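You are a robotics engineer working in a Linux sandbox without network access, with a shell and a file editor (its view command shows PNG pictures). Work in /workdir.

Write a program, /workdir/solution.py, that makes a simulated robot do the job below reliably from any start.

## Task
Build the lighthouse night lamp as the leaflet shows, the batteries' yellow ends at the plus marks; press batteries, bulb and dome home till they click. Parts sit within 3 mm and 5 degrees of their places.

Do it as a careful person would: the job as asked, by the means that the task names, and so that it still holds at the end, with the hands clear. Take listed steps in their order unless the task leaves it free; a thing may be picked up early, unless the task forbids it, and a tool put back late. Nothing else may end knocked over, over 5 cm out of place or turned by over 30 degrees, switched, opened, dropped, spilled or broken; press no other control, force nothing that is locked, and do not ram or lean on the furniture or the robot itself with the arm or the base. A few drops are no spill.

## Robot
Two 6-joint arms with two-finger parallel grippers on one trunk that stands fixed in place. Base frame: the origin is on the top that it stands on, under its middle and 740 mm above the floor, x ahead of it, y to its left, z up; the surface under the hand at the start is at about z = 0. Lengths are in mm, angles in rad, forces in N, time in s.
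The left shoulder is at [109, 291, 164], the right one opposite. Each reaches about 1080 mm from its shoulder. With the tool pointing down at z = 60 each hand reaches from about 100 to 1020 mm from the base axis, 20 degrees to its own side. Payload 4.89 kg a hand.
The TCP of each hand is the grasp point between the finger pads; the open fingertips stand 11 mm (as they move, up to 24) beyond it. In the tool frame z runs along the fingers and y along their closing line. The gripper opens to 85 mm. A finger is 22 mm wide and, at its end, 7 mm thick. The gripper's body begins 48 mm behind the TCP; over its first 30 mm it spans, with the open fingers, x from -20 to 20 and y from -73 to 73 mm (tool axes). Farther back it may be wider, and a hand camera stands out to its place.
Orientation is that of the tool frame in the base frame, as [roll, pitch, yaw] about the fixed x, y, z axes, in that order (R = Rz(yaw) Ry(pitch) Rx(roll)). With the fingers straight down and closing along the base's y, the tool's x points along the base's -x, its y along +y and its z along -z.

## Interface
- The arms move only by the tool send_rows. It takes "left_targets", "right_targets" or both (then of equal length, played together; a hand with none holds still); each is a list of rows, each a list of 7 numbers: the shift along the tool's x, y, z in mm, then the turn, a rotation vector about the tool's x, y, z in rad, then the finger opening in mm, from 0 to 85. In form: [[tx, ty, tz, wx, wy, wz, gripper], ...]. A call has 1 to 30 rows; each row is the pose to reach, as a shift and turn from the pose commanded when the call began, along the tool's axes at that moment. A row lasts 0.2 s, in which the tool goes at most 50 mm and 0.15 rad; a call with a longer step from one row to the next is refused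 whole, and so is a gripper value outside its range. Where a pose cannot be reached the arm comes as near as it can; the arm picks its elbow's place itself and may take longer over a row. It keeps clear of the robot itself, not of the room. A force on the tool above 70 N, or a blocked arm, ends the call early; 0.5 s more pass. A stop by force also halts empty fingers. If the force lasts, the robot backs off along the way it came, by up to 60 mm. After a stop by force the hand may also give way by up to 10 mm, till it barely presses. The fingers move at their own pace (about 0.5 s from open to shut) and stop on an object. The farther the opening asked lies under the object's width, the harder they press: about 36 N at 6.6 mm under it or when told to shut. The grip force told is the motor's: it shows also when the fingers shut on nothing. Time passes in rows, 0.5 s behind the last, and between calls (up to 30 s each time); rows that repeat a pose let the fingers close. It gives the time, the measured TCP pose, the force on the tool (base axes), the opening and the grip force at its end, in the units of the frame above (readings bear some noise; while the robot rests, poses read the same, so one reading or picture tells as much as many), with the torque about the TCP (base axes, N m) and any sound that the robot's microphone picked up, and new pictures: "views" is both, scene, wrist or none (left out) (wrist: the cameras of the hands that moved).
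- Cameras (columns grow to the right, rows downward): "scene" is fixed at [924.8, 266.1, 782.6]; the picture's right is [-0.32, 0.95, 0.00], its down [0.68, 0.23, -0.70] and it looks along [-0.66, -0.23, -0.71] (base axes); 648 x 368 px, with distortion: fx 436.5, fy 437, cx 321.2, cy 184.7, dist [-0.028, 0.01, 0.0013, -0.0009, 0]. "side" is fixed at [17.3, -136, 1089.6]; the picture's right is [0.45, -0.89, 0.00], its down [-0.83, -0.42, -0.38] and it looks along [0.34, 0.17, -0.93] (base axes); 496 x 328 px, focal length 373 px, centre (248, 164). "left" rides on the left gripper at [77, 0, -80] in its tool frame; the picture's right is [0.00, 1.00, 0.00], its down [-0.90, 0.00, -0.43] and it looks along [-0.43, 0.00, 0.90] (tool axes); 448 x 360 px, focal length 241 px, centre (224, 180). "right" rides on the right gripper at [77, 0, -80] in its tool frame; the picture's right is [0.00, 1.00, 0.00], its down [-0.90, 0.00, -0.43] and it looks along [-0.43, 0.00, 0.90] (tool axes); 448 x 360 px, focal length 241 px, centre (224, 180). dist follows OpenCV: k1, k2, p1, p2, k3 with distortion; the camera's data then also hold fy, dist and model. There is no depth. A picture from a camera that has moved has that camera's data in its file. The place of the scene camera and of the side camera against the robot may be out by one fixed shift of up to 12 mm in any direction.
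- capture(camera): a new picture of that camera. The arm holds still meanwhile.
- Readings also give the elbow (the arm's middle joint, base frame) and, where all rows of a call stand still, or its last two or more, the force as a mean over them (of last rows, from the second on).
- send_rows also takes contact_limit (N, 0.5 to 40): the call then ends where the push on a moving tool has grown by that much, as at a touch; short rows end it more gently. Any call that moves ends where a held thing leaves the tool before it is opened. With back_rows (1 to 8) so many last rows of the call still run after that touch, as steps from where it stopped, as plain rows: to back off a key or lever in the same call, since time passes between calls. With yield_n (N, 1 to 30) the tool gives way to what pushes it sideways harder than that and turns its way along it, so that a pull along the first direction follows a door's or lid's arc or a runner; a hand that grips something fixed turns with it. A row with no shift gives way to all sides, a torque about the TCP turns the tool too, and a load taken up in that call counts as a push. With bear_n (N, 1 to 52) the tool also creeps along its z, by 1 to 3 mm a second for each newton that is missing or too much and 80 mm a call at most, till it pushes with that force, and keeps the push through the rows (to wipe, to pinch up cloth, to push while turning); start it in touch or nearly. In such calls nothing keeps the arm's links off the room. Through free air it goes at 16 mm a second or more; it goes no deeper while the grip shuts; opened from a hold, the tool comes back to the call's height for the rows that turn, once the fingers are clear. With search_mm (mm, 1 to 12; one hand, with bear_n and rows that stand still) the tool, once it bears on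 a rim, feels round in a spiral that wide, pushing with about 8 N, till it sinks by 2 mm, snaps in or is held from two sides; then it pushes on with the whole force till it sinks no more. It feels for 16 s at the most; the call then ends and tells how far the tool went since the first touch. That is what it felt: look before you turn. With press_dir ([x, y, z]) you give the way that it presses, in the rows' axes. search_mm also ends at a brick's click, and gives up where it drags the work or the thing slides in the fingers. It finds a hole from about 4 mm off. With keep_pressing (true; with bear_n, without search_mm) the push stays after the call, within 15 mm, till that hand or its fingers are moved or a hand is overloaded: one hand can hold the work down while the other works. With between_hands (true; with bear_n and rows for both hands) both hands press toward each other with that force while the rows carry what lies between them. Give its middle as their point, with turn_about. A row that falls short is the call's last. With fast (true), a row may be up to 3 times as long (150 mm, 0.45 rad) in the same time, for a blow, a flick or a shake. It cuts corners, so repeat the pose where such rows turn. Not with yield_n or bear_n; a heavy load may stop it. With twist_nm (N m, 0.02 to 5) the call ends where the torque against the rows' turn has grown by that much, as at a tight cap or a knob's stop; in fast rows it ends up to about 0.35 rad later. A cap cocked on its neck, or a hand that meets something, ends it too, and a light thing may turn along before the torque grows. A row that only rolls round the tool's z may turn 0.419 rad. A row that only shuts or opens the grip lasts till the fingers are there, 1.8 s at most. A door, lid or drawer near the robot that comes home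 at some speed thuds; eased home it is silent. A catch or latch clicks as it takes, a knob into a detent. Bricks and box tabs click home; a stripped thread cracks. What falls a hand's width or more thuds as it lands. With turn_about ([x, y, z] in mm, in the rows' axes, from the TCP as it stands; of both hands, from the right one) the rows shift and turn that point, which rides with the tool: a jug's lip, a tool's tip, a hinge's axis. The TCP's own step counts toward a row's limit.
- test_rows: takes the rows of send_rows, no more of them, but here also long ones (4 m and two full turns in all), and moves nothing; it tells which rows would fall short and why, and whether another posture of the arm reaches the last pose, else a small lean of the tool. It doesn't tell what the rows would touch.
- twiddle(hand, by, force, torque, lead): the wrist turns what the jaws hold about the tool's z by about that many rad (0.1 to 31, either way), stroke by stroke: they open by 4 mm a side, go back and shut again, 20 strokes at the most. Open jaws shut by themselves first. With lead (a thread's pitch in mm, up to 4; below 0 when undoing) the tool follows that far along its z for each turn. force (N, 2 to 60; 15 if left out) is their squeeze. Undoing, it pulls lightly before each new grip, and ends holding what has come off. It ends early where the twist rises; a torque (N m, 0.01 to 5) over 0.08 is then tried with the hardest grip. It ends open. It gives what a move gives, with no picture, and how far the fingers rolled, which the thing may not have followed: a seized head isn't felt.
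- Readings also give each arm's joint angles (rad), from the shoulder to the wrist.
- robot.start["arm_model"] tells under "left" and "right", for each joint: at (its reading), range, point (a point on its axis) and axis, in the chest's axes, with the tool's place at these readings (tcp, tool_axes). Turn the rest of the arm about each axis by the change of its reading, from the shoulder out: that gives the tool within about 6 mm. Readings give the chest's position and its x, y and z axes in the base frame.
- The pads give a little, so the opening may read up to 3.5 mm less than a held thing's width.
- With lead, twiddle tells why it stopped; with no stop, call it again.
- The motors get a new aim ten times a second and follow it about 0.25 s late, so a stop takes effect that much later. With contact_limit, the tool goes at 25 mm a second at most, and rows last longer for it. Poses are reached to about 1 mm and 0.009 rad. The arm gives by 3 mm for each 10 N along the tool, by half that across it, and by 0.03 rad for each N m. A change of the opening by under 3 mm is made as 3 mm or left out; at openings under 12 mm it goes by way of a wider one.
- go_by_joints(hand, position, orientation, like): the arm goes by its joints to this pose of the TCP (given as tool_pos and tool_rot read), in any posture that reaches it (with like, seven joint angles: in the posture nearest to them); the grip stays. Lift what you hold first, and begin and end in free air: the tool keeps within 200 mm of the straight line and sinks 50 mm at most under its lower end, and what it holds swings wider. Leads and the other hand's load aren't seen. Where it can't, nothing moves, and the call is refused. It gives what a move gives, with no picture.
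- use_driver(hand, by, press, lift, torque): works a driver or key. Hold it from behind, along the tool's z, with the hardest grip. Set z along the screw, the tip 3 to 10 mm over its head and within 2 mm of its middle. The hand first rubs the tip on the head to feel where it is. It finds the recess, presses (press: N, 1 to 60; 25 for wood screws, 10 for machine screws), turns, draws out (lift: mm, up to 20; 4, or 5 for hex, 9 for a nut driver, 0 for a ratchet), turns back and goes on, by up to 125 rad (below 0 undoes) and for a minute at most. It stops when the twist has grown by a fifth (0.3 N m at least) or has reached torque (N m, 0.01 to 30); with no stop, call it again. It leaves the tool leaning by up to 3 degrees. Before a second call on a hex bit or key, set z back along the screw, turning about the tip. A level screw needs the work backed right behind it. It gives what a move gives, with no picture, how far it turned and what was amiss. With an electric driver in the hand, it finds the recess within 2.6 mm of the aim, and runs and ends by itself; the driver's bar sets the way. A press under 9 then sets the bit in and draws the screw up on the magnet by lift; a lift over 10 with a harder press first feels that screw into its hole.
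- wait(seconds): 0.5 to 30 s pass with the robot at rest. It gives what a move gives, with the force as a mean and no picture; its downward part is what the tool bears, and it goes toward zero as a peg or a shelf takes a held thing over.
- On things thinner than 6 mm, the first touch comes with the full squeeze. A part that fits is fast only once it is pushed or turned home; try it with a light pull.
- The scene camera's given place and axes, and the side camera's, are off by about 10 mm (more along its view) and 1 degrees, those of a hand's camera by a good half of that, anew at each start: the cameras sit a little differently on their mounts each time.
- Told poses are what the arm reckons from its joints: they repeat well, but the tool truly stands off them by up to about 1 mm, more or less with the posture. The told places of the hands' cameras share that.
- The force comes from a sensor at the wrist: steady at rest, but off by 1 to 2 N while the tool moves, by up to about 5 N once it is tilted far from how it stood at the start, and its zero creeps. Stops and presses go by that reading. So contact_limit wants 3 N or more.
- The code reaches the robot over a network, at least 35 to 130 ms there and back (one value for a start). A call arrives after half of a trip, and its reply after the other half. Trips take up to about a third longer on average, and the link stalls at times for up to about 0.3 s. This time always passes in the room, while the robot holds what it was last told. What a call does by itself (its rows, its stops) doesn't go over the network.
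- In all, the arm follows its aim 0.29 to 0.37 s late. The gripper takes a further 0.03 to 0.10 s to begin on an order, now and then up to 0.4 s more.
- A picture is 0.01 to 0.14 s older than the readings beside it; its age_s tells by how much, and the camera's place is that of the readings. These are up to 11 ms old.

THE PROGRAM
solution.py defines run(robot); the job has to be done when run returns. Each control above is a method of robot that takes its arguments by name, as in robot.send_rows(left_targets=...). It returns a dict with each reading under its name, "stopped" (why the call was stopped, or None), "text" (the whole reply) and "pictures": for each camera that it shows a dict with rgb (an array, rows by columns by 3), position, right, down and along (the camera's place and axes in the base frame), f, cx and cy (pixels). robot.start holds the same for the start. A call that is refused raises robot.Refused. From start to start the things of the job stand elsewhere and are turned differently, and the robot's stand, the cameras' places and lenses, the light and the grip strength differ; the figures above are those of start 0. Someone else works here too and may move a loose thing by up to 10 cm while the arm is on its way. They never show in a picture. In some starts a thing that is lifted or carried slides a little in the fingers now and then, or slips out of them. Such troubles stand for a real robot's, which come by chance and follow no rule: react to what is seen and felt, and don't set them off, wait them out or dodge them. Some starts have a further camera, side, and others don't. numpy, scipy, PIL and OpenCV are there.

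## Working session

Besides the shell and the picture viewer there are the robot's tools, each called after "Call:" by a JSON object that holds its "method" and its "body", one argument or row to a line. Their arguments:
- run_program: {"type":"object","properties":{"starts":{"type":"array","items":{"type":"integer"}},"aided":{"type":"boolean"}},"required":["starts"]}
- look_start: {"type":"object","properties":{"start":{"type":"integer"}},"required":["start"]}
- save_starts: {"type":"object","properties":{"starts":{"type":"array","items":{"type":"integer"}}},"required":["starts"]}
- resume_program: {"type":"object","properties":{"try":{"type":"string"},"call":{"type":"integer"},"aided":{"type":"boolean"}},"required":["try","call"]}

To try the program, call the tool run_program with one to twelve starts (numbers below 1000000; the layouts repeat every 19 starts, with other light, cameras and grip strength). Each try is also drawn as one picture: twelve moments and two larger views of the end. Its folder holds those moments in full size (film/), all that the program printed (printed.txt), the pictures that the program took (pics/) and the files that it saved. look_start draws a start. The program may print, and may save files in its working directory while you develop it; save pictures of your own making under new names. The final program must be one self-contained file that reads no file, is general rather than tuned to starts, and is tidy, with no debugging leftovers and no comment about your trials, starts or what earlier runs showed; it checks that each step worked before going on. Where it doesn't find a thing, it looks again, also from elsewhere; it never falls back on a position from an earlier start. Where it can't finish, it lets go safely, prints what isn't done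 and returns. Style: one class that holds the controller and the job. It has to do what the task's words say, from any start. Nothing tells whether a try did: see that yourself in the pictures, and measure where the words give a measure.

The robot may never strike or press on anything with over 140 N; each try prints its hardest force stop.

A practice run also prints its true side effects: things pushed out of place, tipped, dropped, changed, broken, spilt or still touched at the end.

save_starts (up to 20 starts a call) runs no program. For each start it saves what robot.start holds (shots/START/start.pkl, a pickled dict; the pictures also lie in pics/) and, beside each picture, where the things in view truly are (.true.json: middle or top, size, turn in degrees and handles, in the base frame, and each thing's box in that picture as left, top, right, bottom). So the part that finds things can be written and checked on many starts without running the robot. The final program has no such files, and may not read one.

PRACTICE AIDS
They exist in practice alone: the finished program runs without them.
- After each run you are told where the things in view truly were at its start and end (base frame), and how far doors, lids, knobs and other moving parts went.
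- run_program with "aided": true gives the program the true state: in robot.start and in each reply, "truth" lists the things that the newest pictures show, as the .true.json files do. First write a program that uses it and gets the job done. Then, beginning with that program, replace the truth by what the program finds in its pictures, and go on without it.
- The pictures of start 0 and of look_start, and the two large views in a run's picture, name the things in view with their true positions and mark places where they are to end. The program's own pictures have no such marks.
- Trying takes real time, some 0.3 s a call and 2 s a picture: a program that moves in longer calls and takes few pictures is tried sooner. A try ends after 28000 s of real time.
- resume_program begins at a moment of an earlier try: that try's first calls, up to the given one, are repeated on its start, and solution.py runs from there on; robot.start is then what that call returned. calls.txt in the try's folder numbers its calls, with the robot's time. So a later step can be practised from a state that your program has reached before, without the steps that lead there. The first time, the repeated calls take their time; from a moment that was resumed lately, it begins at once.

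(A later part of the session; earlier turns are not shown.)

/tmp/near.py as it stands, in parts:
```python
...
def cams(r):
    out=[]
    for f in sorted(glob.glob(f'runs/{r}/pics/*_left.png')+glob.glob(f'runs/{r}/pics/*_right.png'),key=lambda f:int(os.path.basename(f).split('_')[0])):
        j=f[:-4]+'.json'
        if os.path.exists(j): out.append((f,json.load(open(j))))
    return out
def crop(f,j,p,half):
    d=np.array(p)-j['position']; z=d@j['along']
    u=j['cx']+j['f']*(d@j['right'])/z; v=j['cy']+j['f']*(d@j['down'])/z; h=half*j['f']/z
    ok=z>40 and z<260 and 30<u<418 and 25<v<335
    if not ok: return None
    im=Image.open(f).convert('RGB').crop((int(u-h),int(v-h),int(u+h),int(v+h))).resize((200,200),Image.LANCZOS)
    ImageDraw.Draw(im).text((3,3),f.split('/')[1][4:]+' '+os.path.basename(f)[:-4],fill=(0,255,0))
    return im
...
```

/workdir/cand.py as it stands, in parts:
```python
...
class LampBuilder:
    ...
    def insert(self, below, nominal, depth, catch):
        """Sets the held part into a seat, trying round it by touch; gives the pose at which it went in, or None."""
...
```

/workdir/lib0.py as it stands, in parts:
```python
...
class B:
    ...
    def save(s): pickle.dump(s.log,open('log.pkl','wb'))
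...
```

View /workdir/runs/036_start704/film.png

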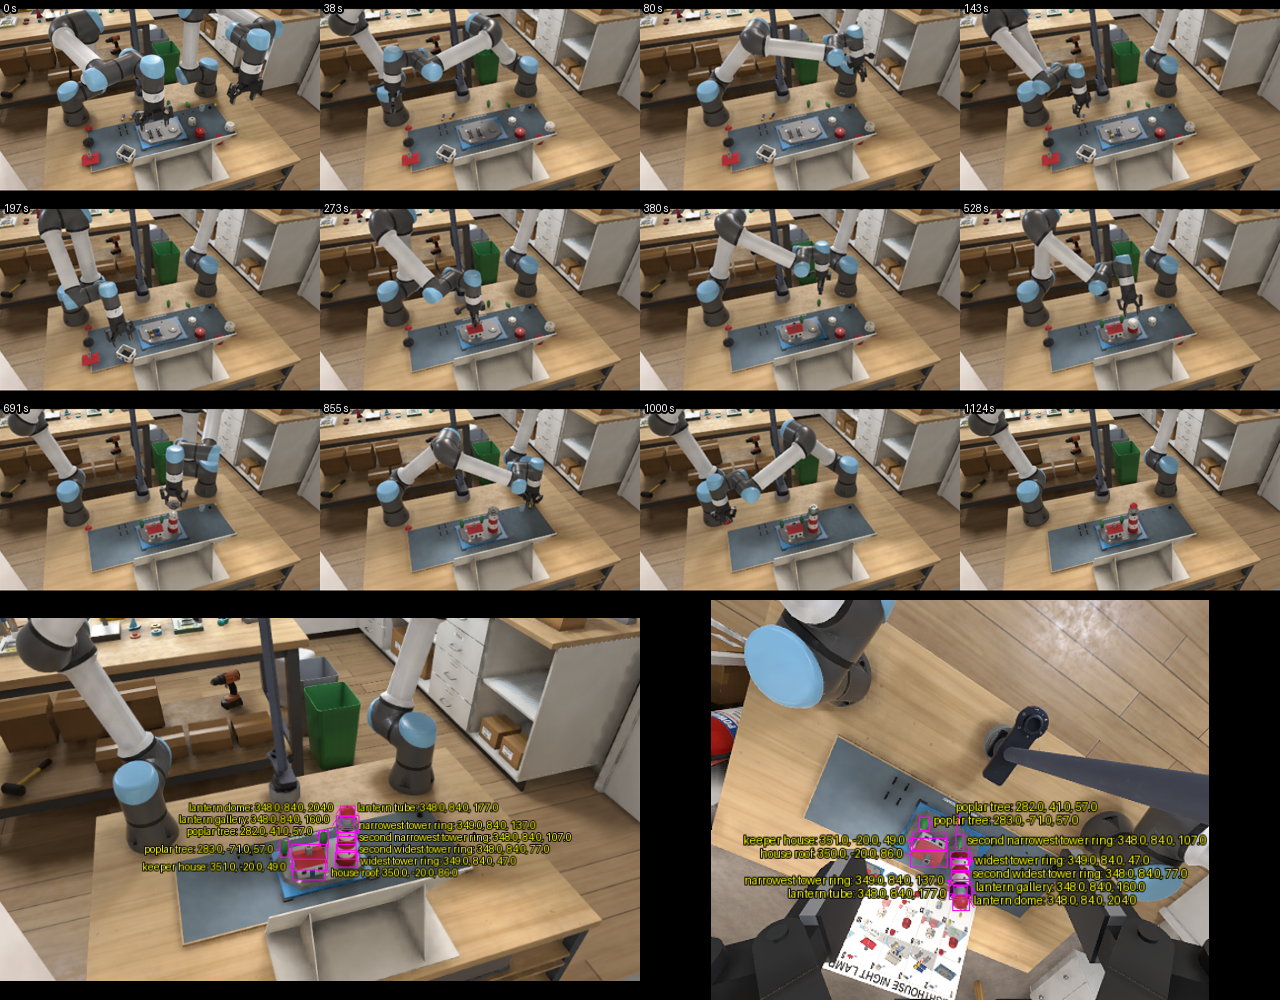

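```bash
cd /workdir; cat > /tmp/hid.py <<'E'
import sys; sys.path.insert(0,'/tmp')
from near import *
Y={700:20,701:-80,704:20,706:-30,709:-80,710:-80,711:-80}
rows=[]
for s in (701,704,706,709,710,711):
    c=cams(f'036_start{s}')
    ims=[i for i in (crop(f,j,(351,Y[s]-40,38),48) for f,j in c[12:48]) if i]
    idx=np.linspace(0,len(ims)-1,min(8,len(ims))).astype(int)
    rows.append([ims[k] for k in idx])
for s in (700,704):
    c=cams(f'036_start{s}')[-46:]
    ims=[i for i in (crop(f,j,(349,Y[s]+64,176),45) for f,j in c) if i]
    idx=np.linspace(0,len(ims)-1,8).astype(int)
    rows.append([ims[k] for k in idx])
im=Image.new('RGB',(1600,200*len(rows)))
for k,row in enumerate(rows):
    for m,i in enumerate(row): im.paste(i,(m*200,k*200))
im.save('v/a.png')
E
python3 /tmp/hid.py
```

```text
(no output)
```

View /workdir/v/a.png

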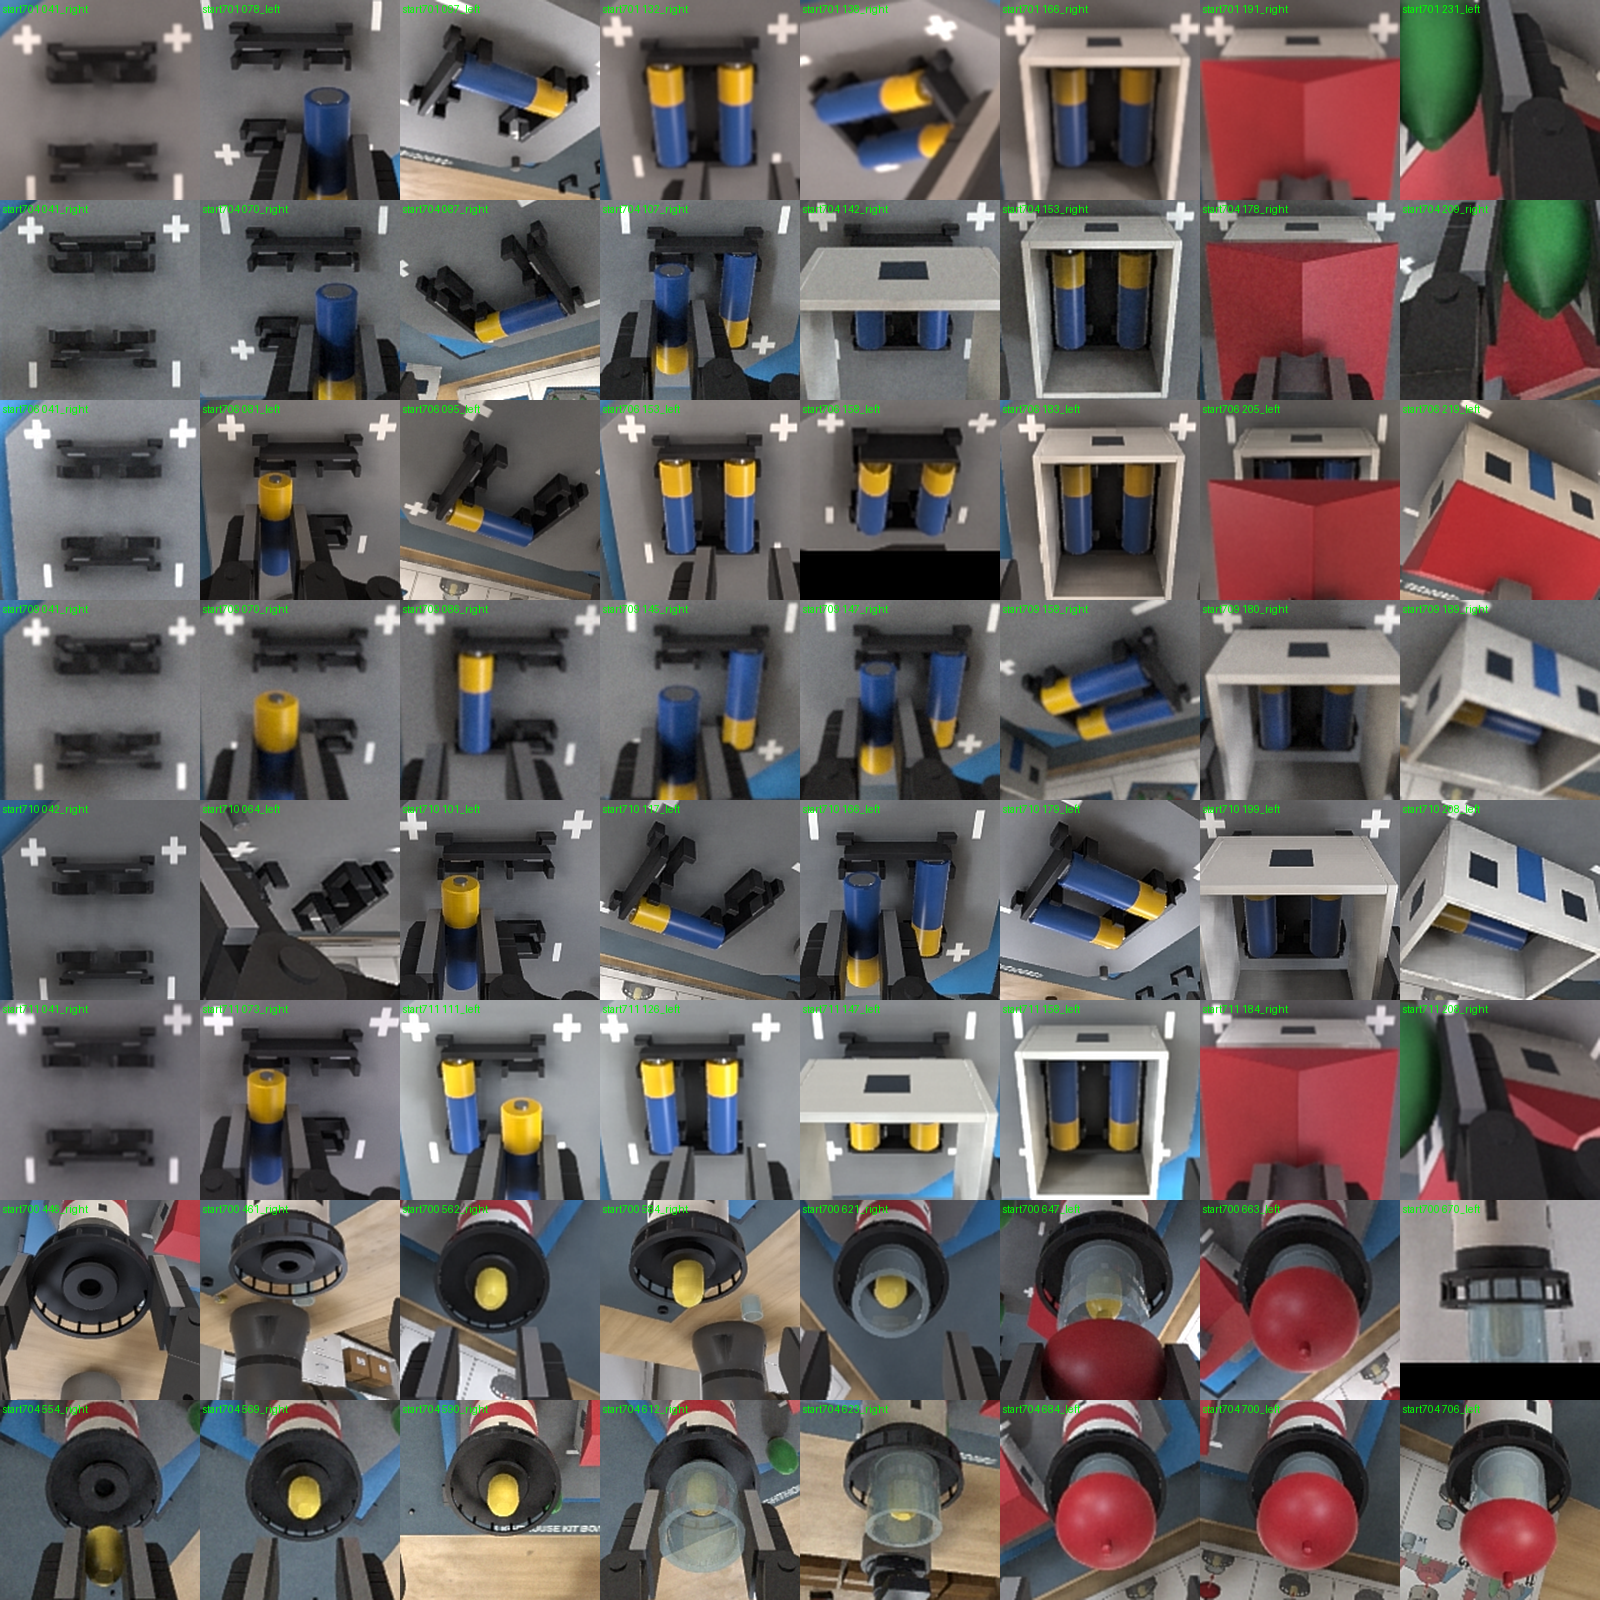

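```bash
cd /workdir; awk '{$1="";$2="";$3="";print}' runs/036_start7*/calls.txt | sort | uniq -c; cat > /tmp/seeks.py <<'E'
import sys; sys.path.insert(0,'/tmp')
from near import *
for s in range(700,712):
    c=cams(f'036_start{s}')
    out=[]
    for k,(f,j) in enumerate(c):
        a=np.array(j['along']); p=np.array(j['position'])
        el=np.degrees(np.arcsin(-a[2])); d=(p[2]-15)/max(-a[2],1e-3)
        if k>=15 and min(abs(d-290*m) for m in (1,1.25,1.6))<9 and min(abs(el-78-t) for t in (0,12,-12,-25))<1.6:
            out.append((os.path.basename(f)[:-4],int(d),int(el),np.round(p+a*d).astype(int).tolist()[:2]))
    print(s,len(c),out)
E
python3 /tmp/seeks.py; md5sum solution.py runs/036_start711/solution.py
```

```text
   7561    send_rows
    447    test_rows
700 140 [('408_right', 282, 64, [392, 96])]
701 138 [('310_left', 298, 77, [400, 119]), ('418_left', 281, 64, [387, -40])]
702 155 [('701_left', 359, 64, [426, -15]), ('715_left', 367, 64, [431, -14])]
703 148 [('431_left', 282, 64, [388, 106])]
704 150 [('425_right', 281, 64, [327, 123])]
705 142 [('486_right', 295, 77, [112, 274])]
706 164 [('729_left', 357, 64, [403, 87])]
707 147 [('426_left', 281, 64, [349, 28])]
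708 161 [('432_right', 282, 64, [326, 122]), ('698_left', 357, 64, [387, 151])]
709 150 [('447_left', 281, 64, [336, 27]), ('467_left', 284, 77, [306, -400]), ('711_left', 358, 64, [348, -93])]
710 159 [('374_left', 292, 77, [323, 208]), ('453_left', 282, 64, [388, 5]), ('716_left', 358, 64, [368, 58]), ('731_left', 369, 64, [369, 63])]
711 140 [('323_right', 292, 78, [432, 268]), ('430_right', 292, 78, [76, 206])]
ed3f957fe6304f43bfe3bedb757d2d39  solution.py
ed3f957fe6304f43bfe3bedb757d2d39  runs/036_start711/solution.py
```

```bash
cd /workdir; cat > /tmp/sk2.py <<'E'
import sys; sys.path.insert(0,'/tmp')
from near import *
L=[(701,310),(705,486),(709,467),(710,374),(711,323),(711,430)]
im=Image.new('RGB',(270*6,217*len(L)))
for r,(s,n) in enumerate(L):
    c=cams(f'036_start{s}')
    k=[int(os.path.basename(f).split('_')[0]) for f,j in c].index(n)
    for m,(f,j) in enumerate(c[k-3:k+3]):
        a=Image.open(f).convert('RGB').resize((270,217),Image.LANCZOS); ImageDraw.Draw(a).text((3,3),f'{s} '+os.path.basename(f),fill=(0,255,0))
        im.paste(a,(m*270,r*217))
im.save('v/a.png')
E
python3 /tmp/sk2.py
```

```text
(no output)
```

View /workdir/v/a.png

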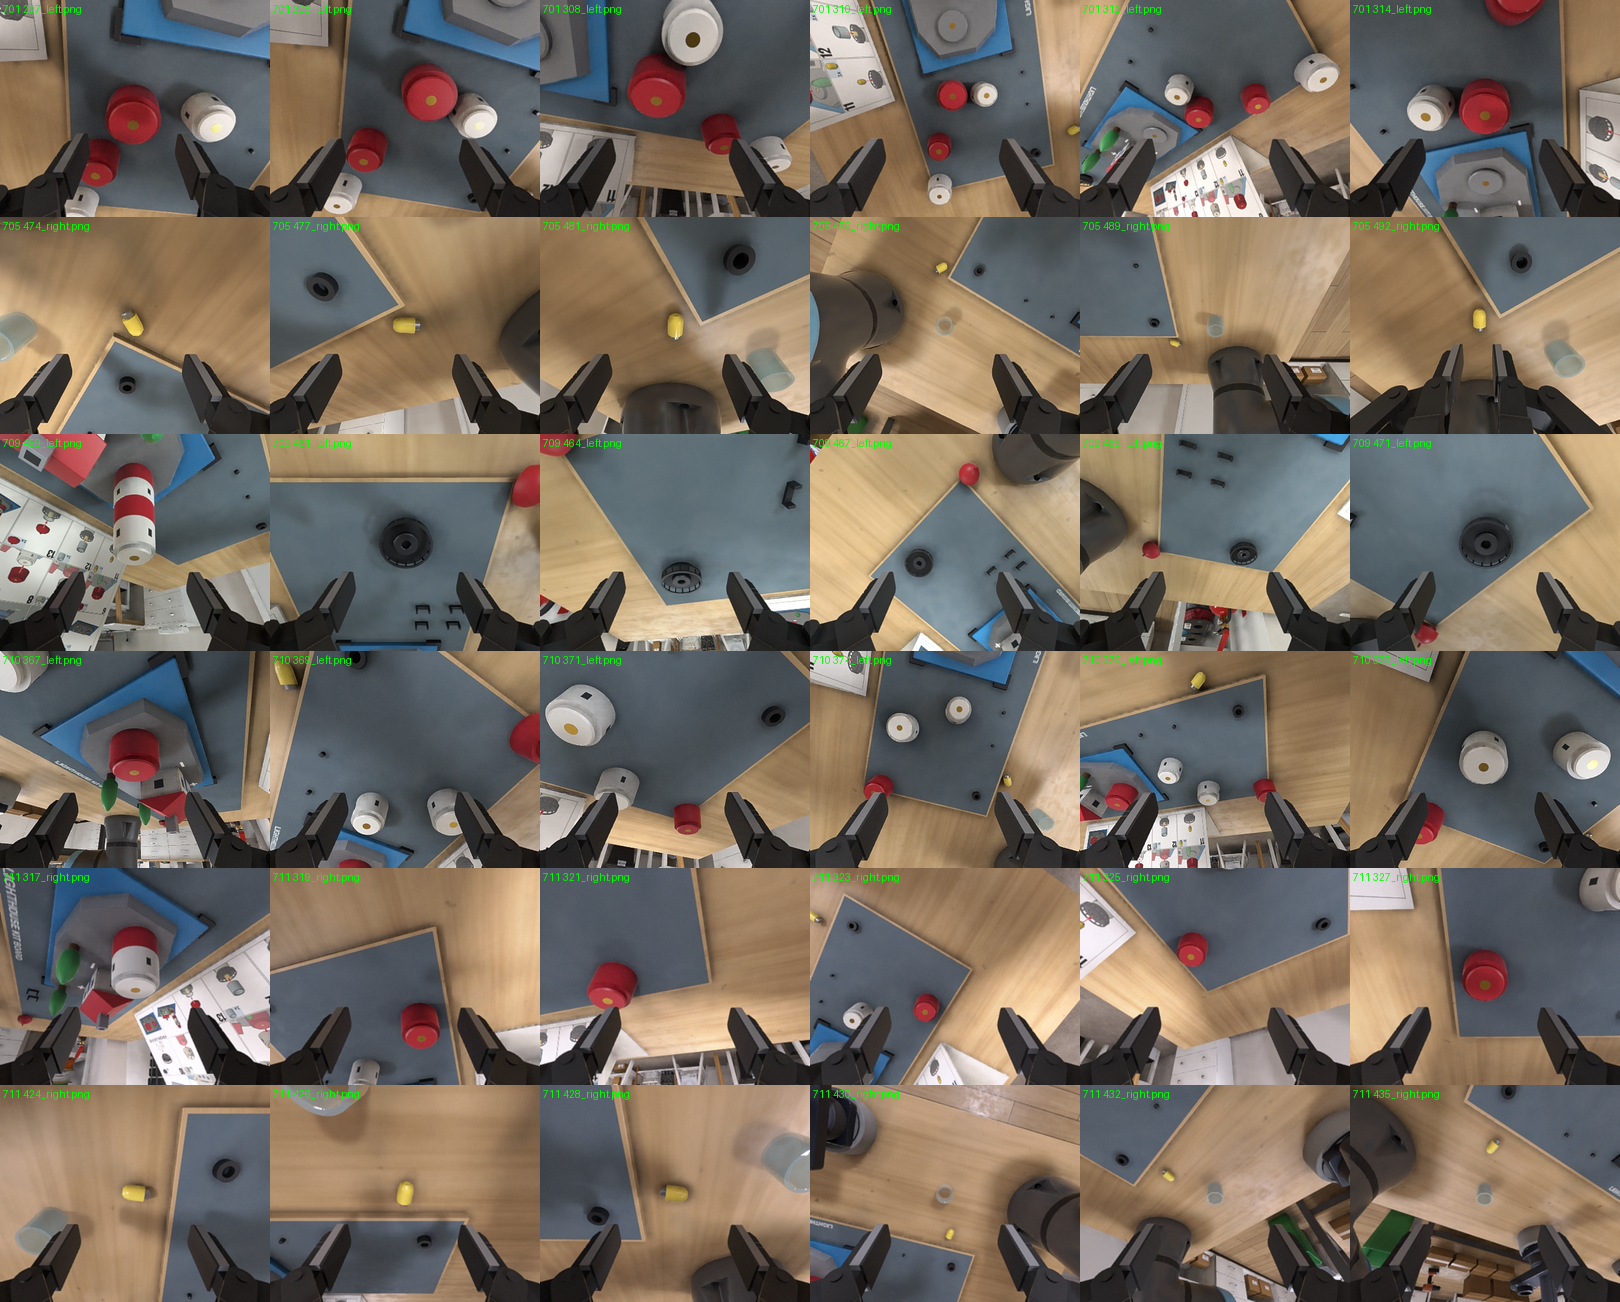

